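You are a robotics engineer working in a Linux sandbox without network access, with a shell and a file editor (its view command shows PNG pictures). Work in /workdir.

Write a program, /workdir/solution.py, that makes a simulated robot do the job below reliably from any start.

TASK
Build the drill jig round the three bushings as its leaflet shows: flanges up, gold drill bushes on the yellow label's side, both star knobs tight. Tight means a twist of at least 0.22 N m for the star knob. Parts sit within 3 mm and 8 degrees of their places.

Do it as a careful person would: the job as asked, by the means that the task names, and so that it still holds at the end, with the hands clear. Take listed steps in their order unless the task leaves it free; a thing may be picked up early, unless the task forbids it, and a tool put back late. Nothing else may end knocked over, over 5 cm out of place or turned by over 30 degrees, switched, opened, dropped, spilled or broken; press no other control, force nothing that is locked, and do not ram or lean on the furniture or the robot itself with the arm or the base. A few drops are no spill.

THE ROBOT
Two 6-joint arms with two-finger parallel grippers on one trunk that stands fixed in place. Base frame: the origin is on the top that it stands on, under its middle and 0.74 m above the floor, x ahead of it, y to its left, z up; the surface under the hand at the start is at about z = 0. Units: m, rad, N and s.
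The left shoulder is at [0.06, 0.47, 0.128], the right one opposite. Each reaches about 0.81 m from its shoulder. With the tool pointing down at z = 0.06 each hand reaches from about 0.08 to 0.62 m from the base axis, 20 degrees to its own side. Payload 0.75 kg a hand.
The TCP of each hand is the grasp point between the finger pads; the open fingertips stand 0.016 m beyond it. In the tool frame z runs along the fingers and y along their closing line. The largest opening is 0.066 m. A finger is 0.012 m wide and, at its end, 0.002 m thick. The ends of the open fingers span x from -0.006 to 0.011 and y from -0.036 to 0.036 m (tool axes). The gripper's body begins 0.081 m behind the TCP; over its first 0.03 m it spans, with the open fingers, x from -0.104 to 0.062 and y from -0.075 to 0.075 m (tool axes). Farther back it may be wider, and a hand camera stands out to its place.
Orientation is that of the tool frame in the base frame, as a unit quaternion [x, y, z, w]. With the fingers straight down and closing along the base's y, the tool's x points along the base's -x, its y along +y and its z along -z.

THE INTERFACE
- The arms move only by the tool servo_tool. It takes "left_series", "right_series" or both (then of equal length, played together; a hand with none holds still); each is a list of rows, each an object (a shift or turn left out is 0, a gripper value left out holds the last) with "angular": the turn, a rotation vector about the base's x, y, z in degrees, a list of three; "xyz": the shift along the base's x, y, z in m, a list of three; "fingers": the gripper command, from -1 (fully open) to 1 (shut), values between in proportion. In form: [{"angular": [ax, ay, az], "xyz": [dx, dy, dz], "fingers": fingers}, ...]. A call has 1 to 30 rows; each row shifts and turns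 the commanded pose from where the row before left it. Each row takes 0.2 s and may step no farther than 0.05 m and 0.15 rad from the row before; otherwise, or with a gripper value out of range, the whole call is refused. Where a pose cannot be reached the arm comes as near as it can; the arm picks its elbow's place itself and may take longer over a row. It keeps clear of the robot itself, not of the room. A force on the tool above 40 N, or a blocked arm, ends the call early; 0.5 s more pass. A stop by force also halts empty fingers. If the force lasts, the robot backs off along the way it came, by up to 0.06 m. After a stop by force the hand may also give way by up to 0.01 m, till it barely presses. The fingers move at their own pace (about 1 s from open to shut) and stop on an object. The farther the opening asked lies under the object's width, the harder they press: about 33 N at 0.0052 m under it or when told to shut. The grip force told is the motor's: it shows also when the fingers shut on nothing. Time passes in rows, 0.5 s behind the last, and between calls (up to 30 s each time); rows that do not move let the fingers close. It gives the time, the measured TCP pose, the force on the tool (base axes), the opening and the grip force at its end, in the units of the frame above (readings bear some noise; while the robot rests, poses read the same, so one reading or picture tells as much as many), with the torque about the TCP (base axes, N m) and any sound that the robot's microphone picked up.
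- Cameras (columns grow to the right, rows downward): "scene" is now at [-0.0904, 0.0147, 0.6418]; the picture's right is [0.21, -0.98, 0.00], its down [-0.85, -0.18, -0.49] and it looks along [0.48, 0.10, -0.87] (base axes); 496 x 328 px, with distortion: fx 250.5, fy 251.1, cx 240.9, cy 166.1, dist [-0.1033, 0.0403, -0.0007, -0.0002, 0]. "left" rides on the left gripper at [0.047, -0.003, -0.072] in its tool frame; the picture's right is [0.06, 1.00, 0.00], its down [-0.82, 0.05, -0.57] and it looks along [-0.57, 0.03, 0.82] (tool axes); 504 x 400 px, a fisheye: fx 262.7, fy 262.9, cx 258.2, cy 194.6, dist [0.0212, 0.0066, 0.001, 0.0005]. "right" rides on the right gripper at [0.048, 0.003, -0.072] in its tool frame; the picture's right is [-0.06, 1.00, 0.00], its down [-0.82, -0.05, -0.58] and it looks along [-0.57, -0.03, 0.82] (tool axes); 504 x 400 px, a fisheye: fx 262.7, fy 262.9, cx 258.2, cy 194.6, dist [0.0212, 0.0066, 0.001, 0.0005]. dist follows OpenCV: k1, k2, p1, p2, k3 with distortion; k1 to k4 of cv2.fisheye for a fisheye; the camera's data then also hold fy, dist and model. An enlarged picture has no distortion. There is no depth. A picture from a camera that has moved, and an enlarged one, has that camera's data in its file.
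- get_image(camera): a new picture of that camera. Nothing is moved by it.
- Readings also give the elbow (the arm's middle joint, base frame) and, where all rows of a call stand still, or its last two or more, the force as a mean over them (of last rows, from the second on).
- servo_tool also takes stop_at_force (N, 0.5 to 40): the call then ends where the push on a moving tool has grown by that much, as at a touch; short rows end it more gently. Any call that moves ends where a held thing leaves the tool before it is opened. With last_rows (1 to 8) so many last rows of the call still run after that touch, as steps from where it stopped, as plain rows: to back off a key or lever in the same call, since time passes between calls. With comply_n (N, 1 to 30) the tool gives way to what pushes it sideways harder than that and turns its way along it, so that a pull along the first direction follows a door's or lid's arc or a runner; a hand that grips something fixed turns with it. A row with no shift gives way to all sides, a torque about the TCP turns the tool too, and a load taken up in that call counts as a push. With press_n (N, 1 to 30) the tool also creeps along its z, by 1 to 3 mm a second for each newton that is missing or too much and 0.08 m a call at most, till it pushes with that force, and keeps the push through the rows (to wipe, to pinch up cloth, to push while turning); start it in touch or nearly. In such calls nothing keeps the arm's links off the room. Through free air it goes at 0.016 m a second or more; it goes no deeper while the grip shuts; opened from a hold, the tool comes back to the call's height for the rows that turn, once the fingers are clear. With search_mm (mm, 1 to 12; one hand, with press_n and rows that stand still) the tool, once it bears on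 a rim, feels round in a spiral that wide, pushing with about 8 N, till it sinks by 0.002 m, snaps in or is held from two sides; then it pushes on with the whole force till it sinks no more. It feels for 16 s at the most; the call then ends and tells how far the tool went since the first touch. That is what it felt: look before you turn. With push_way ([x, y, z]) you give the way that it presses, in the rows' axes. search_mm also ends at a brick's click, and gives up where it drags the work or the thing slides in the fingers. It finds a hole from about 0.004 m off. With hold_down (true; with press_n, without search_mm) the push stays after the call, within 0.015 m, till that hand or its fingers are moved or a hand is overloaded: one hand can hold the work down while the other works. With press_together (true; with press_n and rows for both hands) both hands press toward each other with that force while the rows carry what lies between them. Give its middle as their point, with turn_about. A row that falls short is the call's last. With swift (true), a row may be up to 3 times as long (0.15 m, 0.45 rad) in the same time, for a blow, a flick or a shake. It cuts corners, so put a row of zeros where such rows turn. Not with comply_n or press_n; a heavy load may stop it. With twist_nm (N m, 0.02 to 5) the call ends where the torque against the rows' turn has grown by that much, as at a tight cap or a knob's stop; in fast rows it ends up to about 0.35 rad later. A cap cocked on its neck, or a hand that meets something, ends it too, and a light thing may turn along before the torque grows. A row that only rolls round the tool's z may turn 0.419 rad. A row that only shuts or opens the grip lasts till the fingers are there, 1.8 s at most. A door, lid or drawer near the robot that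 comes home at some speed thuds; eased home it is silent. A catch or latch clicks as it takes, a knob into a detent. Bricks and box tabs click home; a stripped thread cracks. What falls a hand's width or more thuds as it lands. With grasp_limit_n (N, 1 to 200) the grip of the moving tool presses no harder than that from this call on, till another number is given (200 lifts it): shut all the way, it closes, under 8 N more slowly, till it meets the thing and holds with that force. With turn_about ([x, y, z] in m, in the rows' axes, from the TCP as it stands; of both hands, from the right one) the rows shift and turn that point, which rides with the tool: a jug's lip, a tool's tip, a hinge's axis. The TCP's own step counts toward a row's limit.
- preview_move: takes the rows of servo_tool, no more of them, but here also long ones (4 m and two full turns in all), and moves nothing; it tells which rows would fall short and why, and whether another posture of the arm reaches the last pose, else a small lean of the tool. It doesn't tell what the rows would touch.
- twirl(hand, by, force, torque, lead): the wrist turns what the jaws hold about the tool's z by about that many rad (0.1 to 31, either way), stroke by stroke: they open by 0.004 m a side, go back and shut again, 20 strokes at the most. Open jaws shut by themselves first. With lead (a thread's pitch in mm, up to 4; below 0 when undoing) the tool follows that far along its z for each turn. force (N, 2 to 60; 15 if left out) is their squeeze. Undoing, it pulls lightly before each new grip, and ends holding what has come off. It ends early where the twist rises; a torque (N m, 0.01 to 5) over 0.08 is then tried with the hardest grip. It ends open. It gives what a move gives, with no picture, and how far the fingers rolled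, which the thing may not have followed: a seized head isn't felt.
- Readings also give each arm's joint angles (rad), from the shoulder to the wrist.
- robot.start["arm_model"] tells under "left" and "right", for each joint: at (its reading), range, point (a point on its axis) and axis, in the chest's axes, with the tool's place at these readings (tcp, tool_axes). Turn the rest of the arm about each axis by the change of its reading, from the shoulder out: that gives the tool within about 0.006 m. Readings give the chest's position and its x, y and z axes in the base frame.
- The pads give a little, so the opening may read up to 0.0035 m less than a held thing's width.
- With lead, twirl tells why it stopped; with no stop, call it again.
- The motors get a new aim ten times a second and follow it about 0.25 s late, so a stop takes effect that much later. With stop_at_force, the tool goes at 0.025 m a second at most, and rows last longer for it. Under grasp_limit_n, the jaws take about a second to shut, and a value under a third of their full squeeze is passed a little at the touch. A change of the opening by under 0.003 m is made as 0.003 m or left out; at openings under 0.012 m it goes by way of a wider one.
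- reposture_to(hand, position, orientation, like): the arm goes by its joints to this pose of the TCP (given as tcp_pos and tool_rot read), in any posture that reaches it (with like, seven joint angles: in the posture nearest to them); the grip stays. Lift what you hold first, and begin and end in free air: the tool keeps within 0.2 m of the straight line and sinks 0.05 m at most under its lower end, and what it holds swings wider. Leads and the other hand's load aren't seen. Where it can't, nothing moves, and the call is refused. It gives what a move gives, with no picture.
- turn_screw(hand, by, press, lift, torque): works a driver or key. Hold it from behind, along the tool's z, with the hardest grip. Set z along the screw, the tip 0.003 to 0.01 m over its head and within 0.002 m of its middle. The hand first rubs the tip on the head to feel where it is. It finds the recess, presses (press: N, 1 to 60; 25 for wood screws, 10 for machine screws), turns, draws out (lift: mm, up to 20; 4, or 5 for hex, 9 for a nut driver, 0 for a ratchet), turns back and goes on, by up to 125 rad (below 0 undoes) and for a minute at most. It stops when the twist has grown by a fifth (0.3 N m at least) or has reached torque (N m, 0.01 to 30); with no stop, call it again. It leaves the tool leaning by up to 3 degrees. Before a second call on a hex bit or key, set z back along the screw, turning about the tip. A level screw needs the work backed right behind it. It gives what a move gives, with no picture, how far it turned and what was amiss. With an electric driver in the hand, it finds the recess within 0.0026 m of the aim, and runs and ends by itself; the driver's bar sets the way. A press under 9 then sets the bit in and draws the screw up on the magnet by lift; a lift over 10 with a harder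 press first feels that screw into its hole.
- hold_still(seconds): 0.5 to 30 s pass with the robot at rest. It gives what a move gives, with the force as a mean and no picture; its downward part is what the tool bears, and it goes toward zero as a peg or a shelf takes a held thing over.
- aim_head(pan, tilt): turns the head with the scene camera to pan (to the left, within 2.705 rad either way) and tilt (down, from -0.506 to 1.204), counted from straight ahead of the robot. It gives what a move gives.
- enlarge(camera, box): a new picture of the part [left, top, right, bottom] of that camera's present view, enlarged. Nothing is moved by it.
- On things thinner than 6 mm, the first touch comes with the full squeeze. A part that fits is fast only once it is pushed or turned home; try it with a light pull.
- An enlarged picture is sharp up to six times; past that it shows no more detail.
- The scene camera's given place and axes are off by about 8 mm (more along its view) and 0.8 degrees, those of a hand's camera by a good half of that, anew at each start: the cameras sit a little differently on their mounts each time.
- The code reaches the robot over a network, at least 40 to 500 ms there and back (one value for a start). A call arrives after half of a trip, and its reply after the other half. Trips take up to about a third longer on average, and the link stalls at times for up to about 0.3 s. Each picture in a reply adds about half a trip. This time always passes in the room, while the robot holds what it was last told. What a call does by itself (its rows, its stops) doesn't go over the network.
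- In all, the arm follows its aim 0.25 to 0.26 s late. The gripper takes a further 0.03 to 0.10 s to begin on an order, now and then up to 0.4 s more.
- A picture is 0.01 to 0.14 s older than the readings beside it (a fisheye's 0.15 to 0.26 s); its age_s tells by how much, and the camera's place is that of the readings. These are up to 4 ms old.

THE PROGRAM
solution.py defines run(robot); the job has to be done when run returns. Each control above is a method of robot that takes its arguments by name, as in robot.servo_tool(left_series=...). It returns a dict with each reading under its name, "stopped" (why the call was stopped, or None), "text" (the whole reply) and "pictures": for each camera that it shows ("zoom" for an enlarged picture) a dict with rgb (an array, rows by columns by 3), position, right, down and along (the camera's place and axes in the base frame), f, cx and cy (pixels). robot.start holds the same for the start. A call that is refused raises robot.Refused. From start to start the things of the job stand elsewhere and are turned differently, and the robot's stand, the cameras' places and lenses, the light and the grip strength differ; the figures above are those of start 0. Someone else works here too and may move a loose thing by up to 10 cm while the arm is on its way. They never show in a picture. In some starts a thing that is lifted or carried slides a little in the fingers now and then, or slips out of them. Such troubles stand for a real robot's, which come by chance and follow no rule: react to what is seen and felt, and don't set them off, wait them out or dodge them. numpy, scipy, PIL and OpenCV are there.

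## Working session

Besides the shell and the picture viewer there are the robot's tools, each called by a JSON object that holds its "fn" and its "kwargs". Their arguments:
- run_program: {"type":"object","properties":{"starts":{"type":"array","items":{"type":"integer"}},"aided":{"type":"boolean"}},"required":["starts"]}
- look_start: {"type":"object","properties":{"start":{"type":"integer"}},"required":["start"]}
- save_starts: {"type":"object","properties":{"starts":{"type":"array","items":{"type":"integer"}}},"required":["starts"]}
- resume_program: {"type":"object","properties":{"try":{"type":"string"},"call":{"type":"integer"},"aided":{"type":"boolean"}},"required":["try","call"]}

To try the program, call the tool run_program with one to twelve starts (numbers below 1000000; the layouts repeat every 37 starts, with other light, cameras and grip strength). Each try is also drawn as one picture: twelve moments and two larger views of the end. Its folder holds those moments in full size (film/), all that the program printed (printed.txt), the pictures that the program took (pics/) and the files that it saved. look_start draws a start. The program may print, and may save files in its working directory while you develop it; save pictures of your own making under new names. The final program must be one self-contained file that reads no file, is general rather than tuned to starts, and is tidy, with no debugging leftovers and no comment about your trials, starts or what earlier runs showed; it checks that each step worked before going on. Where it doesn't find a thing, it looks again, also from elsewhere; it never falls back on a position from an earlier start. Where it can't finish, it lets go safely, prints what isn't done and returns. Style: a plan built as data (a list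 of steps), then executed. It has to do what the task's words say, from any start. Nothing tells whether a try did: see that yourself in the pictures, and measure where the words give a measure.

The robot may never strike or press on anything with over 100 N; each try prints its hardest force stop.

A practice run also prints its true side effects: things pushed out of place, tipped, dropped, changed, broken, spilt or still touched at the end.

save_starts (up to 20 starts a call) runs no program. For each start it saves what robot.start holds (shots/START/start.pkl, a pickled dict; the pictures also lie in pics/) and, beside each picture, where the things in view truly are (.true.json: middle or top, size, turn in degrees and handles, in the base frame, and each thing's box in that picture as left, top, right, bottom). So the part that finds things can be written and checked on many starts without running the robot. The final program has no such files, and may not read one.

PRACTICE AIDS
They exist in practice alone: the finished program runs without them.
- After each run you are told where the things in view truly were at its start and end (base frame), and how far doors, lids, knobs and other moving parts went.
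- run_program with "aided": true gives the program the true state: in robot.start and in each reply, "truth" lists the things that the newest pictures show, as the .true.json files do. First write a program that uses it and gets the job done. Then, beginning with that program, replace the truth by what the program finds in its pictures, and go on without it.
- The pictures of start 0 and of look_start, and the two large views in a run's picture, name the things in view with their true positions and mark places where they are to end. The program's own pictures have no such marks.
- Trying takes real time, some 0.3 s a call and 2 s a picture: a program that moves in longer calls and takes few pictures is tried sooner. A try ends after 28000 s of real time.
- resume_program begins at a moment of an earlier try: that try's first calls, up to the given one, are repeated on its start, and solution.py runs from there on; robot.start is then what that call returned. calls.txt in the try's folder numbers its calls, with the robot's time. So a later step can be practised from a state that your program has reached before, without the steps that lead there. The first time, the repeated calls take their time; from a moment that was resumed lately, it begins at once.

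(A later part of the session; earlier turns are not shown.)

```bash
cd /workdir/dev; sed -n 275,330p src/60_job*; cat src/25_parts* src/35_survey*
```

```text
        fit = best([0], (-3, 0, 3), 0.005, 2)
        if fit.support < 0.48:
            slid = best(range(-30, 31, 6), (-6, -2, 2, 6), 0.009, 4)
            fit = slid if slid.support > fit.support + 0.04 else fit
        if fit.support > 0.3:
            arm.hold = inverse(tool) @ fit.T
        return fit.support > 0.3

    def sight_seat(self, arm, kind, seat):
        """The pose, on the base, of the part that the hand's camera sees at a seat, and how well it fits."""
        known = self.fitted.pop((kind, seat), None)
        try:
            shape, place = kind.shape, seat_pose(seat)
            picture = arm.look()
            both = Group([(self.jig(), pose())] + [(shape, place if known is None else known)] * (kind is not KNOB))
            picture.blockers += [(shape, self.base.T @ shifted(place, UP * z * MM)) for z in (0, 9) if kind is KNOB]
            jig = locate(picture, both, [self.base.T], 0.01, slack((3, 3, 2), (0.4, 0.4, 1))).T
            if kind is not PLATE:
                picture = arm.look(Thing(kind, jig @ place).surroundings)
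            picture.blockers.append((self.jig(), jig))
        finally:
            if known is not None:
                self.fitted[kind, seat] = known
        guesses = turned(jig @ place, range(0, 60, 10), (0, 4, 8)) if kind is KNOB else [jig @ place]
        fit = locate(picture, shape, guesses, 0.004, slack((1, 1, 2 if kind is KNOB else 1), (0.3, 0.3, 3)))
        return jig, Thing(kind, inverse(jig) @ fit.T, fit.support)


# ---------------------------------------------------------------- the job

@dataclass
class Target:
    """The place, on the jig as last seen, to which an arm brings the part that it holds."""
    arm: Arm
    jig: np.ndarray
    place: np.ndarray

    @property
    def entry(self):
        return self.arm.held.kind.entry * MM

    def tool(self, height, offset=(0, 0)):
        """The tool's pose with the part so high over its place."""
        return self.jig @ shifted(self.place, (*offset, height)) @ inverse(self.arm.hold)

    def error(self, point=(0, 0, 0)):
        """How far a point of the part is from its place, in the jig's axes."""
        return moved(inverse(self.jig) @ self.arm.tool() @ self.arm.hold, point) - moved(self.place, point)

    def ends(self):
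        """That error at both ends of the part's underside."""
        return np.array([self.error((x, 0, 0)) for x in 0.85 * self.arm.held.kind.shape.bounds[[0, -1], 0]])

    def hover(self):
        """Comes down in steps till the part is centred just over its entry. Gives how far it trails in height."""
        for height in np.array([12, 7, 3, 9, 5, 2.5, 9, 5, 2.5]) * MM:


# ---------------------------------------------------------------- the things on the bench (mm)

ROUND = tuple(range(0, 360, 15))


@dataclass(frozen=True, eq=False)
class Kind:
    """A kind of thing. Its frame has z up from its foot."""
    name: str
    shape: Shape
    colour: str
    painted: tuple = (0, 99)   # heights between which it has that colour
    width: float = 0           # between the fingers that hold it
    grip: float = 0            # height at which they hold it
    upturned: tuple = ()       # that width and height when it stands on its head
    pinch: tuple = (3.5, 0, 12)  # where in the tool's frame that point then lies
    holds: tuple = ROUND       # yaws of the hand to the thing, in degrees, at which they can
    alike: tuple = ROUND       # yaws at which it looks the same
    pitches: tuple = (0,)      # leans, in degrees, at which it can rest
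    entry: float = 0           # how far over its seat it begins to engage


@dataclass(eq=False)
class Thing:
    kind: Kind
    T: np.ndarray
    score: float = 0.0

    @property
    def middle(self):
        return moved(self.T, self.kind.shape.middle)

    @property
    def upright(self):
        return lean_of(self.T) < 0.3

    @property
    def waist(self):
        """Its width (mm) between the fingers, and the point of its own frame at which they hold it."""
        width, height = lean_of(self.T) > 2.7 and self.kind.upturned or (self.kind.width, self.kind.grip)
        return width, UP * height * MM

    @property
    def surroundings(self):
        return self.middle + (self.kind.shape.high[0] + 0.012) * grid((-1, 1), (-1, 1), (-0.5, 0.5))


def box(xs, ys, zs):
    return grid(xs, ys, zs).tolist()


def leaflet_shape():
    """A folded card whose front rises from the y axis and leans towards +x."""
    def spot(across, up):
        return up * np.sin(0.55), across, up * np.cos(0.55)
    corners = [spot(y, up) for y in (-212, 212) for up in (0, 300)] + [(310, -212, 0), (310, 212, 0)]
    lines = [(spot(y, 0), spot(y, 300)) for y in (-212, 212)] + [(spot(-212, up), spot(212, up)) for up in (0, 300)]
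    return Hull(corners, lines)


STUDS, NESTS, ROW = (-115, 115), (-62, 0, 62), 18
LABEL = [(-30.2, -39.1), (30.2, -39.1), (30.2, -25.5), (-30.2, -25.5)]
SOLE = Slab((280, 80, 24), 6, 0.45, [(x, 0, 6.15) for x in NESTS], 0.6, LABEL)
STUD = Lathe([(0, 0), (3.9, 0), (3.9, 65.2), (3.1, 66), (0, 66)])
DRILL_BUSH = Lathe([(2, 0), (3.6, 0), (4.35, 0.75), (4.35, 11), (7.5, 11), (7.5, 20), (6.5, 21), (3.4, 21), (2, 19.6)])

BASE = Kind("base", Group([(SOLE, pose())] + [(STUD, standing(x * MM, 0, SOLE.height)) for x in STUDS]), "green")
RACK = Kind("rack", Slab((150, 140, 22), 6, 1, [(x, y, 5.3) for x in (-50, 0, 50) for y in (-47.5, 0, 47.5)], 1), "wood")
LEAFLET = Kind("leaflet", leaflet_shape(), "blue")
PLATE = Kind("plate", Slab((270, 56, 12), 3, 0.5, [(x, 0, 4.3) for x in STUDS]
                           + [(x, y, 4.55) for x in NESTS for y in (-ROW, ROW)], 0.8),
             "blue", width=56, grip=7.5, holds=(0, 180), alike=(0, 180), entry=30)
SPIGOT = Kind("spigot", Lathe([(0, 0), (4.9, 0), (6.1, 1.2), (6.1, 14), (11.5, 14), (12, 14.5), (12, 23.4), (11.45, 23.95),
                               (7.75, 23.95), (7.75, 41.95), (5.7, 44), (0, 44)]),
              "black", (15, 23), width=15.5, grip=33, upturned=(12.2, 7), pitches=(0, 103, 90, 180), entry=14)
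BUSHING = Kind("bushing", Lathe([(7.9, 0), (14.05, 0), (14.05, 20.45), (22, 20.45), (22, 25.2), (21.2, 26), (9.45, 26),
                                 (7.9, 24.45)]), "grey", width=44, grip=21, upturned=(28.1, 9),
               pitches=(0, 69, 180), entry=20)
PILLAR = Kind("pillar", Lathe([(4.25, 0), (11, 0), (11, 35.45), (10.45, 36), (5.55, 36), (4.25, 34.7)]),
              "grey", width=22, grip=25, pitches=(0, 90), entry=66)
WASHER = Kind("washer", Washer([(0, 0), (17, 0), (17, 8), (16, 9), (0, 9)]), "grey", width=34, grip=7,
              holds=tuple(a + b for a in (0, 180) for b in (-45, -22, 0, 22, 45)), alike=(0,), entry=18)
KNOB = Kind("star knob", Knob(Lathe([(0, 0), (8.8, 0), (8.8, 16), (0, 16)]), 19.8, 2.05, 1.8, 26), "red", (16, 26),
            width=37, grip=21, upturned=(17.6, 6), pinch=(0, 0, 7), holds=ROUND[::4], alike=ROUND[::4],
            pitches=(0, 64, 180), entry=9)
GOLD, BLACK = (Kind(colour + " drill bush", DRILL_BUSH, colour, width=15, grip=17.5, upturned=(15, 14),
                    pitches=(0, 90, 180), entry=11) for colour in ("gold", "black"))
SMALL = (SPIGOT, BUSHING, PILLAR, WASHER, KNOB, GOLD, BLACK)


def post(radius, height, lean=0):
    return Hull([(x + lean * z, y, z) for x, y, _ in arc(radius, 0, radius / 2)[0] for z in (0, height)])


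POLE = Group([(post(60, 40), pose()), (post(28, 450, -0.25), pose())])
ARM_FOOT = Group([(post(112, 22), pose()), (post(75, 170), pose())])


# ---------------------------------------------------------------- the gripper (mm, in the tool's frame)

OPENING = 66 * MM
HAND = [Hull(box((-35, 35), (-78, 78), (-125, -75))),
        Hull(box((-104, 0), (-35, 35), [-81]) + box((-125, 0), (-35, 35), (-160, -111))),
        Hull(box((0, 60), (-20, 20), [-62]) + box((0, 75), (-20, 20), (-120, -85))), Hull(box((-42, 42), (-42, 42), (-240, -120)))]


@lru_cache(maxsize=None)
def fingers(narrow, wide):
    """The room that the fingers sweep between two openings."""
    hulls = []
    for s in (-1, 1):
        def section(xs, inner, outer, z):
            return box(xs, (s * (narrow / 2 + inner), s * (wide / 2 + outer)), [z])
        tip, waist = section((-0.5, 9.5), 0, 0.53, 16.9), section((-17.6, 19.06), 4.73, 20.6, -30)
        shin = np.add(0.32 * np.array(tip[3]), 0.68 * np.array(waist[3]))
        hulls.append(Hull(tip + waist, [(tip[0], tip[2]), (tip[0], waist[0]), (tip[3], shin)]))
        hulls.append(Hull(waist + section((-27, 29), 6, 27, -45) + section((-27, 29), 7.5, 27, -75)))
    return Group([(hull, pose()) for hull in hulls])


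# ---------------------------------------------------------------- finding things

def sharpened(robot, camera, wide, points, counts, focal=800.0):
    """The part of a picture that shows the points, stitched from so many enlargements across and down."""
    pixels, tiles = np.clip(wide.pixels(points), 0, wide.size), []
    xs, ys = (np.linspace(a, b, n + 1) for a, b, n in zip(pixels.min(0), pixels.max(0), counts))
    for (left, right), (top, bottom) in itertools.product(zip(xs, xs[1:]), zip(ys, ys[1:])):
        corners = np.clip([left - 3, top - 3, right + 3, bottom + 3], 0, np.tile(wide.size, 2))
        tiles.append(Picture(robot.enlarge(camera=camera, box=[int(v) for v in corners])["pictures"]["zoom"], wide.T))
    picture = stitch(wide, tiles, focal)
    picture.blockers = list(wide.blockers)
    return picture


def stitch(wide, tiles, focal):
    """One picture from enlarged tiles, each brought to the exposure of the wide picture."""
    boxes = [(np.array([[0, 0], tile.size]) - tile.centre) * focal / tile.f for tile in tiles]
    low, high = np.min(boxes, (0, 1)), np.max(boxes, (0, 1))
    rgb = np.zeros((*(high - low).astype(int)[::-1], 3), np.uint8)
    for tile, corners in zip(tiles, boxes):
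        own = grid(*(np.arange(10, n - 10, 12) for n in tile.size))
        same = np.clip(wide.pixels(tile.T[:3, 3] + tile.rays(own)), 0, wide.size - 1).astype(int)
        gain = np.median((wide.rgb[same[:, 1], same[:, 0]] + 1.0) / (tile.rgb[own[:, 1], own[:, 0]] + 1.0), 0)
        warp = np.c_[np.diag(focal / tile.f), corners[0] - low]
        cv2.warpAffine(np.uint8(np.minimum(tile.rgb * gain, 255)), warp, rgb.shape[1::-1], rgb, cv2.INTER_LINEAR,
                       cv2.BORDER_TRANSPARENT)
    right, down, along, position = wide.told[:3].T
    return Picture({"rgb": rgb, "f": focal, "cx": -low[0], "cy": -low[1], "position": position,
                    "right": right, "down": down, "along": along}, wide.T)


def colours(picture):
    """Masks of the colours, judged against the grey bench."""
    bench = picture.pixels(grid(np.linspace(0.1, 0.5, 30), np.linspace(-0.45, 0.45, 40), [0]))
    x, y = bench[picture.holds(bench)].astype(int).T
    light, redness, blueness = np.moveaxis(picture.tones - np.median(picture.tones[y, x], 0), -1, 0)
    return {"green": (redness < -0.12) & (blueness < 0.12),
            "blue": (blueness > 0.25) & (redness < -0.1),
            "wood": (redness > 0.15) & (blueness < -0.25),
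            "red": redness > 0.55,
            "gold": (redness < 0.55) & (blueness < -0.35),
            "black": (light < -0.3) & (np.abs(redness) < 0.3) & (np.abs(blueness) < 0.4),
            "grey": (np.abs(redness) < 0.2) & (np.abs(blueness) < 0.3)}


def share(picture, mask, points):
    """The share of the points that show on the mask."""
    pixels = picture.pixels(points)
    x, y = np.round(pixels[picture.holds(pixels)]).astype(int).T
    return mask[y, x].mean() if len(x) else 0.0


def find_large(picture, kind, mask, mark, turns):
    """Finds a large thing from a patch of its colour, which lies about the point mark of its frame."""
    closed = cv2.morphologyEx(np.uint8(mask), cv2.MORPH_CLOSE, np.ones((3, 3)))
    _, patches, stats, _ = cv2.connectedComponentsWithStats(closed)
    guesses = []
    for patch in 1 + np.argsort(-stats[1:, cv2.CC_STAT_AREA])[:8]:
        spots = picture.on_level(np.argwhere(patches == patch)[:, ::-1], mark[2])[:, :2]
        centre, sides, angle = cv2.minAreaRect(np.float32(spots))
        if 0.08 < max(sides) < 0.4 and norm(centre) < 0.9:
            along = np.radians(angle + 90 * (sides[1] > sides[0]))
            for turn, twist in itertools.product(turns, (-0.06, -0.03, 0, 0.03, 0.06)):
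                T = standing(*centre, mark[2], along + turn + twist) @ pose(-np.array(mark))
                guesses.append(slide_onto(picture, kind.shape, T, 0.03))
    guesses.sort(key=lambda guess: -guess[1])
    fits = [refine(picture, kind.shape, T, slack((5, 5, 6), (1, 1, 2))) for T, _ in guesses[:3]]
    return max(fits, key=lambda fit: fit.support, default=Fit(pose()))


def label_side(picture, gold, T):
    """The base's pose with its label on the side where yellow shows, or None."""
    label = grid(np.linspace(-28, 28, 15), np.linspace(-37, -27, 5), [24]) * MM
    poses = [T, T @ standing(0, 0, 0, np.pi)]
    shares = [share(picture, gold, moved(T, label)) for T in poses]
    return poses[np.argmax(shares)] if abs(shares[0] - shares[1]) > 0.25 else None


def resting(kind, spot, level, pitch=0.0, yaw=0.0):
    """The pose of a thing that rests on a level with its middle over the spot and its top leaning towards yaw."""
    T = standing(*spot[:2], 0, yaw) @ pose(turn=(0, pitch, 0)) @ pose(-kind.shape.middle)
    return shifted(T, UP * (level + 0.3 * MM - moved(T, kind.shape.skin)[:, 2].min()))


def level_under(spot, things):
    """The height of the highest slab under a spot, or of the bench."""
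    slabs = [(SOLE if thing.kind is BASE else thing.kind.shape, thing.T) for thing in things
             if thing.kind in (BASE, RACK, PLATE)]
    return max([T[2, 3] + slab.height for slab, T in slabs
                if (np.abs(moved(inverse(T), spot)[:2]) < slab.half).all()], default=0.0)


def attitudes(kind):
    """The pitches and yaws to try for a kind."""
    for pitch in kind.pitches:
        period = 360 // len(kind.alike)
        for yaw in range(0, 360, 20) if pitch % 180 else range(0, period, 15):
            yield np.radians(pitch), np.radians(yaw)


def busy_spots(picture, known):
    """Pixels round which there are curved edges that no known thing explains, strongest first."""
    contrast = norm(cv2.morphologyEx(picture.tones, cv2.MORPH_GRADIENT, np.ones((3, 3))))
    field = picture.edge_field(1) * np.minimum(contrast / 0.3, 1)
    for thing in known:
        for x, y in np.round(picture.outline(thing.kind.shape, thing.T, 1)[1]).astype(int):
            field[y - 3:y + 4, x - 3:x + 4] = 0
    size = picture.pixel_size(picture.on_level(picture.size / 2, 0))
    strength, real, imaginary = (cv2.GaussianBlur(np.float32(part), (0, 0), 7 * MM / size)
                                 for part in (np.abs(field), field.real, field.imag))
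    busy = strength - np.hypot(real, imaginary)
    peaks = np.argwhere((busy == cv2.dilate(busy, np.ones((int(14 * MM / size),) * 2))) & (busy > 0.025))
    return peaks[np.argsort(-busy[tuple(peaks.T)]), ::-1]


def judge(picture, masks, kind, T):
    """Fits a resting thing to the picture and scores it by its edges all round and by its colour."""
    shape = kind.shape
    T = refine(picture, shape, T, slack((2, 2, 0.5), (0.5, 0.5, 8)), (2.5, 1.5)).T
    _, pixels, normals = picture.outline(shape, T, 1.5)
    eye = moved(inverse(T), picture.T[:3, 3])
    across = pixels + np.array([-1, 0, 1])[:, None, None] * normals * 0.8
    x, y = np.round(across).astype(int).T
    match = (picture.edge_field(1)[y, x].T * (normals @ [1, -1j]) ** 2).real.max(0)
    rays = picture.rays(np.vstack([pixels + 1.5 * normals, pixels - 1.5 * normals])) @ T[:3, :3]
    weight = np.where(shape.hides(eye + 2 * rays, eye).reshape(2, -1).all(0), 0.3, 1)
    facing = unit(pixels - picture.pixels(moved(T, shape.middle))) @ arc(1, 0, 0.75)[0][:, :2].T
    facing = np.maximum(facing, 0) ** 4 * weight[:, None]
    edges = np.sqrt(np.maximum(match @ facing / (facing.sum(0) + 0.5), 0)).mean() ** 2
    skin = shape.skin[(shape.skin[:, 2] > kind.painted[0] * MM) & (shape.skin[:, 2] < kind.painted[1] * MM)]
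    skin = skin[::len(skin) // 300 + 1]
    skin = skin[~shape.hides(skin + 0.5 * MM * unit(eye - skin), eye)]
    colour = min(1.0, share(picture, masks[kind.colour], moved(T, skin)) / 0.7)
    return Thing(kind, T, edges * colour * (1 if lean_of(T) < 0.2 else 0.95))


def guesses_at(picture, masks, pixel, kinds, known, reach):
    """For each kind and pitch, the best fit near a pixel."""
    found = []
    for kind in kinds:
        spot = picture.on_level(pixel, kind.shape.middle[2])
        if share(picture, masks[kind.colour], spot + grid(*[np.linspace(-reach, reach, 9)] * 2, [0])) < 0.04:
            continue
        level = level_under(picture.on_level(pixel, kind.shape.middle[2] + 0.012), known)
        spot = picture.on_level(pixel, kind.shape.middle[2] + level)
        for _, turns in itertools.groupby(attitudes(kind), lambda turn: turn[0]):
            tries = [slide_onto(picture, kind.shape, resting(kind, spot, level, *turn), reach) for turn in turns]
            tries.sort(key=lambda result: -result[1])
            found.append(max((judge(picture, masks, kind, T) for T, _ in tries[:3]), key=lambda thing: thing.score))
    return found


def clash(a, b):
    """Whether two things would take up the same room."""
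    if (a.kind is PLATE) != (b.kind is PLATE):
        return False
    return norm(a.middle - b.middle) < 0.75 * sum(t.kind.shape.high[0] for t in (a, b))


def twins(picture, a, b):
    """Whether two things of a kind are one and the same in the picture."""
    eye = picture.T[:3, 3]
    way = unit(a.middle - eye)
    return a.kind is b.kind and norm(np.cross(b.middle - eye, way)) < a.kind.shape.high[0]


def find_small(picture, kinds, known, centre, reach):
    """Guesses at the small parts that lie within reach (in x and y) of a centre and are not known yet."""
    masks, guesses = colours(picture), []
    for pixel in busy_spots(picture, known):
        spot = picture.on_level(pixel, 0.012)
        explained = any(t.score > 0.6 and norm(picture.pixels(t.middle) - pixel) * picture.pixel_size(spot)
                        < t.kind.shape.high[0] for t in guesses + known if t.kind in SMALL)
        near = (np.abs(spot[:2] - centre[:2]) < reach).all()
        if near and not explained and on_bench(spot) and picture.visible(spot[None])[0]:
            guesses += guesses_at(picture, masks, pixel, kinds, known, 0.014)
    return [guess for guess in guesses if not any(twins(picture, guess, thing) for thing in known)]


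def on_bench(spot):
    return -0.1 < spot[0] < 0.64 and abs(spot[1]) < 0.63


def likeliest(guesses, wanted):
    """The best of the guesses, at most as many of each kind as wanted."""
    found = []
    for guess in sorted(guesses, key=lambda t: -t.score * t.kind.width ** 0.15):
        if (guess.score > 0.4 and sum(t.kind is guess.kind for t in found) < wanted[guess.kind]
                and not any(clash(guess, t) for t in found)):
            found.append(guess)
    return found
```

```bash
cd /workdir/dev; cat src/10_geometry* src/20_shapes* src/30_vision*
```

```text
"""Builds the drill jig round the three bushings, step by step as its leaflet shows."""
import contextlib
import itertools
from dataclasses import dataclass, field
from functools import cached_property, lru_cache

import cv2
import numpy as np
from scipy.optimize import least_squares
from scipy.spatial import ConvexHull, cKDTree
from scipy.spatial.transform import Rotation

MM = 0.001
UP = np.array([0.0, 0.0, 1.0])


# ---------------------------------------------------------------- rigid motions (4 x 4 matrices)

def pose(place=(0, 0, 0), turn=(0, 0, 0)):
    """A rigid motion from a place and a rotation vector or matrix."""
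    T = np.eye(4)
    turn = np.asarray(turn, float)
    T[:3, :3] = turn if turn.ndim == 2 else cv2.Rodrigues(turn)[0]
    T[:3, 3] = place
    return T


def standing(x, y, z=0.0, yaw=0.0):
    return pose((x, y, z), (0, 0, yaw))


def inverse(T):
    return pose(-T[:3, :3].T @ T[:3, 3], T[:3, :3].T)


def moved(T, points):
    return np.asarray(points) @ T[:3, :3].T + T[:3, 3]


def shifted(T, shift):
    return pose(T[:3, 3] + shift, T[:3, :3])


def nudged(T, change):
    """The pose after a shift and a turn about its own origin, both in base axes."""
    return pose(T[:3, 3] + change[:3], pose(turn=change[3:])[:3, :3] @ T[:3, :3])


def rotvec(matrix):
    return Rotation.from_matrix(matrix[:3, :3]).as_rotvec()


def difference(A, B):
    """Shift and turn, in base axes, that take pose B to pose A."""
    return np.r_[A[:3, 3] - B[:3, 3], rotvec(A[:3, :3] @ B[:3, :3].T)]


def yaw_of(T):
    return np.arctan2(T[1, 0], T[0, 0])


def lean_of(T):
    return np.arccos(np.clip(T[2, 2], -1, 1))


def wrapped(angle, period=2 * np.pi):
    return (angle + period / 2) % period - period / 2


def unit(v):
    return v / np.maximum(np.linalg.norm(v, axis=-1, keepdims=True), 1e-12)


def norm(v):
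    return np.linalg.norm(v, axis=-1)


def slopes(function, x, step=1e-6):
    """The Jacobian of a function at x."""
    at = function(x)
    return np.stack([(function(x + step * e) - at) / step for e in np.eye(len(x))], 1)


# ---------------------------------------------------------------- shapes

def arc(radius, z, step, centre=(0, 0), span=(0, 2 * np.pi)):
    """Points and tangents along a level arc."""
    n = max(3, int(radius * (span[1] - span[0]) / step))
    a = span[0] + (np.arange(n) + 0.5) / n * (span[1] - span[0])
    return (np.c_[centre[0] + radius * np.cos(a), centre[1] + radius * np.sin(a), np.full(n, z)],
            np.c_[-np.sin(a), np.cos(a), np.zeros(n)])


def line(a, b, step):
    """Points and tangents along a straight edge."""
    a, b = np.asarray(a, float), np.asarray(b, float)
    n = max(1, int(norm(b - a) / step))
    return a + (np.arange(n)[:, None] + 0.5) / n * (b - a), np.tile(unit(b - a), (n, 1))


def joined(curves):
    return tuple(np.vstack([np.zeros((0, 3))] + [curve[k] for curve in curves]) for k in (0, 1))


def grid(*axes):
    return np.stack(np.meshgrid(*axes, indexing="ij"), -1).reshape(-1, len(axes))


class Shape:
    """A solid within the box low..high, with the methods inside(points) and edges(eye, step)."""

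    @property
    def middle(self):
        return (self.low + self.high) / 2

    @cached_property
    def skin(self):
        """Points spread just under the surface."""
        cell = max(0.7 * MM, (self.high - self.low).max() / 50)
        points = grid(*(np.linspace(a + 0.3 * MM, b - 0.3 * MM, int((b - a) / cell) + 2)
                        for a, b in zip(self.low, self.high)))
        points = points[self.inside(points)]
        return points[~self.inside(points[:, None] + cell * np.r_[np.eye(3), -np.eye(3)]).all(1)]

    @cached_property
    def cloud(self):
        """The skin, thinned out."""
        return self.skin[np.unique(np.round(self.skin / (3 * MM)), axis=0, return_index=True)[1]]

    @cached_property
    def bounds(self):
        return grid(*zip(self.low, self.high))

    def hides(self, points, eye):
        """Which of the points are hidden from the eye by this solid."""
        way = unit(eye - points) + 1e-9
        a, b = (self.low - points) / way, (self.high - points) / way
        enter = np.maximum(np.minimum(a, b).max(1), 0)
        leave = np.maximum(a, b).min(1)
        hidden = leave > enter
        part = np.linspace(0.1, 1, 40) ** 2
        along = enter[hidden, None] + (leave - enter)[hidden, None] * part
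        hidden[hidden] = self.inside(points[hidden, None] + along[..., None] * way[hidden, None]).any(1)
        return hidden


class Lathe(Shape):
    """A solid of revolution about z, from its outline of (radius, height) in mm."""
    CELL = 0.1 * MM

    def __init__(self, outline):
        self.outline = np.array(outline, float) * MM
        self.radius, self.height = self.outline.max(0)
        self.low = np.array([-self.radius, -self.radius, 0])
        self.high = np.array([self.radius, self.radius, self.height])
        cells = np.round(self.outline / self.CELL).astype(np.int32) + [0, 3]
        solid = cv2.fillPoly(np.zeros(cells.max(0)[::-1] + 4, np.uint8), [cells], 1)
        self.section = cv2.erode(solid, np.ones((5, 5))) > 0

    def inside(self, points):
        rows, columns = self.section.shape
        row = np.clip(points[..., 2] / self.CELL + 3.5, 0, rows - 1).astype(int)
        column = np.minimum(np.hypot(points[..., 0], points[..., 1]) / self.CELL + 0.5, columns - 1)
        return self.section[row, column.astype(int)]

    def edges(self, eye, step):
        curves = [arc(r, z, step) for r, z in self.outline if r > 0]
        distance, bearing = np.hypot(eye[0], eye[1]), np.arctan2(eye[1], eye[0])
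        for (r0, z0), (r1, z1) in zip(self.outline, self.outline[1:]):
            if z1 - z0 > 3 * MM and r0 == r1 and distance > r0:
                for a in bearing + np.array([-1, 1]) * np.arccos(r0 / distance):
                    x, y = r0 * np.cos(a), r0 * np.sin(a)
                    curves.append(line((x, y, z0), (x, y, z1), step))
        return joined(curves)


class Washer(Lathe):
    """A disc with a slot that opens towards +x."""
    SLOT = 4.6 * MM

    def in_slot(self, points, margin):
        return np.hypot(np.minimum(points[..., 0], 0), points[..., 1]) < self.SLOT + margin

    def inside(self, points):
        return super().inside(points) & ~self.in_slot(points, 0.2 * MM)

    def edges(self, eye, step):
        points, tangents = super().edges(eye, step)
        keep = ~self.in_slot(points, 0)
        curves = [(points[keep], tangents[keep])]
        mouth = np.sqrt(self.radius ** 2 - self.SLOT ** 2)
        for z in (0, self.height):
            curves.append(arc(self.SLOT, z, step, span=(np.pi / 2, 3 * np.pi / 2)))
            curves += [line((0, y, z), (mouth, y, z), step) for y in (-self.SLOT, self.SLOT)]
        curves += [line((mouth, y, 0), (mouth, y, self.height), step) for y in (-self.SLOT, self.SLOT)]
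        return joined(curves)


class Knob(Shape):
    """A six-lobed star, with one lobe towards +x, on a round hub."""

    def __init__(self, hub, radius, wave, bevel, height):
        self.hub, self.radius, self.wave = hub, radius * MM, wave * MM
        self.bevel, self.height = bevel * MM, height * MM
        self.low = np.array([-self.radius, -self.radius, 0])
        self.high = np.array([self.radius, self.radius, self.height])

    def rim(self, angle):
        return self.radius - self.wave * (1 - np.cos(6 * angle))

    def inside(self, points):
        x, y, z = np.moveaxis(points, -1, 0)
        gap = self.rim(np.arctan2(y, x)) - np.hypot(x, y)
        star = ((np.minimum(gap, self.height - z) > 0.2 * MM) & (z > self.hub.height + 0.2 * MM)
                & (gap + self.height - z > self.bevel + 0.3 * MM))
        return star | self.hub.inside(points)

    def edges(self, eye, step):
        a = np.linspace(0, 2 * np.pi, int(7 * self.radius / step), endpoint=False)
        curves = [self.hub.edges(eye, step)]
        for inset, z in ((0, self.hub.height), (0, self.height - self.bevel), (self.bevel, self.height)):
            r = self.rim(a) - inset
            points = np.c_[r * np.cos(a), r * np.sin(a), np.full(len(a), z)]
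            curves.append((points, unit(np.roll(points, -1, 0) - np.roll(points, 1, 0))))
        return joined(curves)


class Slab(Shape):
    """A flat bar along x with rounded corners, holes (x, y, radius) and a label; sizes in mm."""

    def __init__(self, size, corner, bevel, holes, chamfer, label=()):
        self.half = np.array(size[:2]) * MM / 2
        self.height, self.corner, self.bevel = size[2] * MM, corner * MM, bevel * MM
        self.holes, self.chamfer = np.array(holes) * MM, chamfer * MM
        self.label = [np.array([x * MM, y * MM, self.height]) for x, y in label]
        self.low, self.high = np.r_[-self.half, 0], np.r_[self.half, self.height]

    def inside(self, points):
        rim = norm(np.maximum(np.abs(points[..., :2]) - self.half + self.corner, 0)) - self.corner
        top = points[..., 2] - self.height
        return (np.maximum(rim, top) < -0.2 * MM) & (rim + top < -self.bevel - 0.3 * MM) & (points[..., 2] > 0)

    def edges(self, eye, step):
        (a, b), c, top, bevel = self.half, self.corner, self.height, self.bevel
        curves = [line(p, q, step) for p, q in zip(self.label, self.label[1:] + self.label[:1])]
        for s, (inset, z) in itertools.product((-1, 1), ((0, 2 * bevel), (0.75 * bevel, top - 0.25 * bevel))):
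            curves.append(line((c - a, s * (b - inset), z), (a - c, s * (b - inset), z), 2 * step))
            curves.append(line((s * (a - inset), c - b, z), (s * (a - inset), b - c, z), step))
        for x, y, r in self.holes:
            curves += [arc(r, top - self.chamfer, step / 1.5, (x, y)), arc(r + self.chamfer, top, step / 1.5, (x, y))]
        return joined(curves)


class Hull(Shape):
    """The convex solid round some corners, with a list of straight edges to look for; in mm."""

    def __init__(self, corners, lines=()):
        self.corners, self.lines = np.array(corners) * MM, np.array(lines) * MM
        self.low, self.high = self.corners.min(0), self.corners.max(0)
        self.faces = np.unique(ConvexHull(self.corners).equations.round(7), axis=0)

    def distance(self, points):
        """At least how far outside the points lie."""
        return (points @ self.faces[:, :3].T + self.faces[:, 3]).max(-1)

    def inside(self, points):
        return self.distance(points) < 0

    def hides(self, points, eye):
        here = points @ self.faces[:, :3].T + self.faces[:, 3] + 0.5 * MM
        there = self.faces[:, :3] @ eye + self.faces[:, 3] + 0.5 * MM
        crossing = here / np.where(here == there, 1e-12, here - there)
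        enter = np.where(here > 0, np.where(there < 0, crossing, 2), 0).max(1)
        return enter < np.where((here <= 0) & (there > 0), crossing, 1).min(1)

    def edges(self, eye, step):
        return joined([line(a, b, step) for a, b in self.lines])


class Group(Shape):
    """Several shapes, each with its pose in a common frame."""

    def __init__(self, members):
        self.members = [(shape, T, inverse(T)) for shape, T in members]
        corners = np.vstack([moved(T, shape.bounds) for shape, T in members])
        self.low, self.high = corners.min(0), corners.max(0)

    @cached_property
    def skin(self):
        return np.vstack([moved(T, shape.skin) for shape, T, _ in self.members])

    def hides(self, points, eye):
        return np.any([shape.hides(moved(back, points), moved(back, eye)) for shape, _, back in self.members], 0)

    def edges(self, eye, step):
        curves = [(shape.edges(moved(back, eye), step), T) for shape, T, back in self.members]
        return joined([(moved(T, points), tangents @ T[:3, :3].T) for (points, tangents), T in curves])


# ---------------------------------------------------------------- pictures and model fitting

class Picture:
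    """A camera picture with its lens and its pose T in the base frame."""

    def __init__(self, data, T=None):
        self.rgb = np.asarray(data["rgb"])
        self.size = np.array(self.rgb.shape[1::-1])
        self.told = pose(data["position"],
                         Rotation.from_matrix(np.c_[data["right"], data["down"], data["along"]]).as_matrix())
        self.T = self.told if T is None else T
        self.f = np.array([data["f"], data.get("fy", data["f"])])
        self.centre = np.array([data["cx"], data["cy"]])
        self.model, self.dist = data.get("model"), data.get("dist")
        self.blockers = []
        logs = cv2.GaussianBlur(np.log(self.rgb.astype(np.float32) + 25), (0, 0), 0.8)
        self.tones = logs @ np.float32([[1 / 3, 1, -0.5], [1 / 3, -1, -0.5], [1 / 3, 0, 1]])
        self.light = cv2.GaussianBlur((self.rgb.astype(np.float32) / 255) ** 2.2, (0, 0), 0.8)
        self.fields = {}

    def lens(self, points):
        """Pixels of points given in the camera's frame."""
        xy, z = points[..., :2], points[..., 2:]
        if self.model == "fisheye":
            r = norm(xy)[..., None] + 1e-12
            t = np.arctan2(r, z)
            xy = xy / r * t * np.polyval([*self.dist[::-1], 1], t * t)
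        else:
            xy = xy / np.maximum(z, MM)
            if self.model == "radial":
                xy = xy * np.polyval([self.dist[1], self.dist[0], 1], (xy * xy).sum(-1, keepdims=True))
        return xy * self.f + self.centre

    def pixels(self, points):
        return self.lens(moved(inverse(self.T), points))

    def rays(self, pixels):
        """Directions, in the base frame, in which the pixels look."""
        xy = (np.asarray(pixels, float) - self.centre) / self.f
        r = norm(xy)[..., None] + 1e-12
        t = r
        if self.model:
            terms = self.dist[::-1] if self.model == "fisheye" else self.dist[1::-1]
            for _ in range(8):
                t = r / np.polyval([*terms, 1], t * t)
        t = t if self.model == "fisheye" else np.arctan(t)
        return np.concatenate([xy / r * np.sin(t), np.cos(t)], -1) @ self.T[:3, :3].T

    def on_level(self, pixels, z):
        way = self.rays(pixels)
        return self.T[:3, 3] + way * (z - self.T[2, 3]) / np.minimum(way[..., 2:], -0.01)

    def pixel_size(self, point):
        depth = moved(inverse(self.T), point)
        return (norm(depth) if self.model == "fisheye" else max(depth[2], 0.01)) / self.f[0]

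    def holds(self, pixels, margin=3):
        return ((pixels >= margin) & (pixels < self.size - 1 - margin)).all(-1)

    def edge_field(self, shrink):
        """Strength (0 to 1) and doubled direction of the edges, as complex numbers."""
        if shrink not in self.fields:
            tones = self.tones
            if shrink > 1:
                tones = cv2.GaussianBlur(tones, (0, 0), 0.4 * shrink)[::shrink, ::shrink]
            slope = cv2.Scharr(tones, cv2.CV_32F, 1, 0) + 1j * cv2.Scharr(tones, cv2.CV_32F, 0, 1)
            field = (slope * slope).sum(-1) / 32 ** 2
            power = np.abs(field).astype(np.float32)
            floor = 0.015 ** 2 + 4 * np.median(power)
            self.fields[shrink] = (field / (cv2.dilate(power, np.ones((3, 3))) + floor)).astype(np.complex64)
        return self.fields[shrink]

    def visible(self, points):
        """Which of the points no known solid hides."""
        free = np.ones(len(points), bool)
        for shape, T in self.blockers:
            back = inverse(T)
            free &= ~shape.hides(moved(back, points), moved(back, self.T[:3, 3]))
        return free

    def outline(self, shape, T, spacing=4):
        """The shape's edges in view: points in its own frame, their pixels and their normals there."""
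        eye = moved(inverse(T), self.T[:3, 3])
        nearest = moved(T, np.clip(moved(inverse(T), self.T[:3, 3]), shape.low, shape.high))
        points, tangents = shape.edges(eye, spacing * norm(nearest - self.T[:3, 3]) / self.f[0])
        keep = self.holds(self.pixels(moved(T, points)))
        keep[keep] = ~shape.hides(points[keep], eye)
        keep[keep] = self.visible(moved(T, points[keep]))
        points, tangents = points[keep], tangents[keep]
        pixels = self.pixels(moved(T, points))
        along = unit(self.pixels(moved(T, points + 0.1 * MM * tangents)) - pixels)
        return points, pixels, along[:, ::-1] * [-1, 1]

    def nearest_edges(self, pixels, normals, reach):
        """How far along each normal the best edge lies, and whether there is one."""
        t = np.arange(-reach - 1.5, reach + 1.6, 0.5)
        spots = pixels[:, None] + t[:, None] * normals[:, None]
        side = normals[:, None, ::-1] * [-1, 1]
        strip = sum(cv2.remap(self.light, np.float32(spots + k * side), None, cv2.INTER_CUBIC, None, cv2.BORDER_REPLICATE)
                    for k in (-1, 0, 1)) / 3
        slope, t = norm(strip[:, 2:] - strip[:, :-2]), t[2:-2]
        before, at, after = slope[:, :-2], slope[:, 1:-1], slope[:, 2:]
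        contrast = at / (norm(strip[:, 2:-2]) + 0.03)
        merit = (at >= before) * (at > after) * (contrast > 0.05) * np.minimum(contrast, 0.2) * np.exp(-(t / reach) ** 2)
        best = np.arange(len(pixels)), merit.argmax(1)
        bend = np.minimum(before[best] - 2 * at[best] + after[best], -1e-9)
        return t[best[1]] + 0.25 * (before[best] - after[best]) / bend, merit[best] > 0


@dataclass
class Fit:
    """A shape's pose as found in a picture."""
    T: np.ndarray
    support: float = 0.0
    count: int = 0
    information: np.ndarray = None


def best_shift(picture, pixels, normals, reach, shrink):
    """The pixel shift within reach that lays an outline best on the picture's edges, and its score."""
    if len(pixels) < 12:
        return np.zeros(2), 0.0
    r = int(np.ceil(reach / shrink))
    field = np.pad(picture.edge_field(shrink), r + 1)
    windows = np.lib.stride_tricks.sliding_window_view(field, (2 * r + 1, 2 * r + 1))
    total = np.zeros((2 * r + 1, 2 * r + 1), np.complex64)
    turns = ((normals[:, 0] - 1j * normals[:, 1]) ** 2).astype(np.complex64)
    for (x, y), turn in zip(np.round(pixels / shrink).astype(int) + 1, turns):
        total += turn * windows[y, x]
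    row, column = np.unravel_index(total.real.argmax(), total.shape)
    return (np.array([column, row]) - r) * float(shrink), total.real[row, column] / len(pixels)


def slide_onto(picture, shape, T, reach, plane=UP):
    """Slides the shape in a plane, by up to reach (m), to where it suits the picture best."""
    middle = moved(T, shape.middle)
    size = picture.pixel_size(middle)
    shrink = int(np.clip(round(max(reach / size / 25, 0.3 * MM / size)), 1, 4))
    _, pixels, normals = picture.outline(shape, T, 2 + 2 * shrink)
    shift, score = best_shift(picture, pixels, normals, reach / size, shrink)
    way = picture.rays(picture.pixels(middle) + shift)
    eye = picture.T[:3, 3]
    return shifted(T, eye + way * ((middle - eye) @ plane) / (way @ plane) - middle), score


def refine(picture, shape, T, slack, reaches=(5, 3, 2, 1.5)):
    """Fits the shape to the picture's edges. slack is the covariance of its shift and turn (base axes)."""
    root = np.linalg.cholesky(slack + 1e-12 * np.eye(6))
    x = np.zeros(6)

    def placed(x):
        return nudged(T, root @ x)

    for reach in reaches:
        points, pixels, normals = picture.outline(shape, placed(x))
        if len(points) < 12:
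            return Fit(T)
        offsets, found = picture.nearest_edges(pixels, normals, reach)
        world = moved(placed(x), points)
        arms = world - placed(x)[:3, 3]
        pull = np.stack([((picture.pixels(world + 1e-5 * e) - pixels) * normals).sum(1) for e in np.eye(3)], 1)
        jacobian = np.c_[pull, np.cross(arms, pull)] / 1e-5
        A, dx = jacobian @ root, np.zeros(6)
        for spread in np.linspace(reach / 2, max(reach / 4, 0.5), 5):
            weight = found / (1 + ((offsets - A @ dx) / spread) ** 2) ** 2 * min(1, 100 / len(points)) / spread ** 2
            dx = np.linalg.solve(A.T * weight @ A + np.eye(6), A.T * weight @ offsets - x)
        x = x + dx
    close = found & (np.abs(offsets - A @ dx) < 1)
    return Fit(placed(x), close.mean(), int(close.sum()), jacobian.T * weight @ jacobian)


def slack(shift, turn, axes=np.eye(3)):
    """A covariance from the spreads of shift (mm) and turn (degrees) along the given axes."""
    frame = np.kron(np.eye(2), axes[:3, :3])
    return frame @ np.diag(np.r_[np.array(shift) * MM, np.radians(turn)] ** 2) @ frame.T


def locate(picture, shape, guesses, reach, doubt):
    """The best fit near any of the guessed poses, which may be off by reach (m) across the view."""
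    view = unit(moved(guesses[0], shape.middle) - picture.T[:3, 3])
    tries = sorted((slide_onto(picture, shape, T, reach, view) for T in guesses), key=lambda result: -result[1])
    blur = max(1.0, 0.2 * MM / picture.pixel_size(moved(guesses[0], shape.middle)))
    reaches = [r * blur for r in (6, 4, 2.5)] + [1.5 * blur ** 0.5] * 2
    return max((refine(picture, shape, T, doubt, reaches) for T, _ in tries[:3]), key=lambda fit: fit.support)
```

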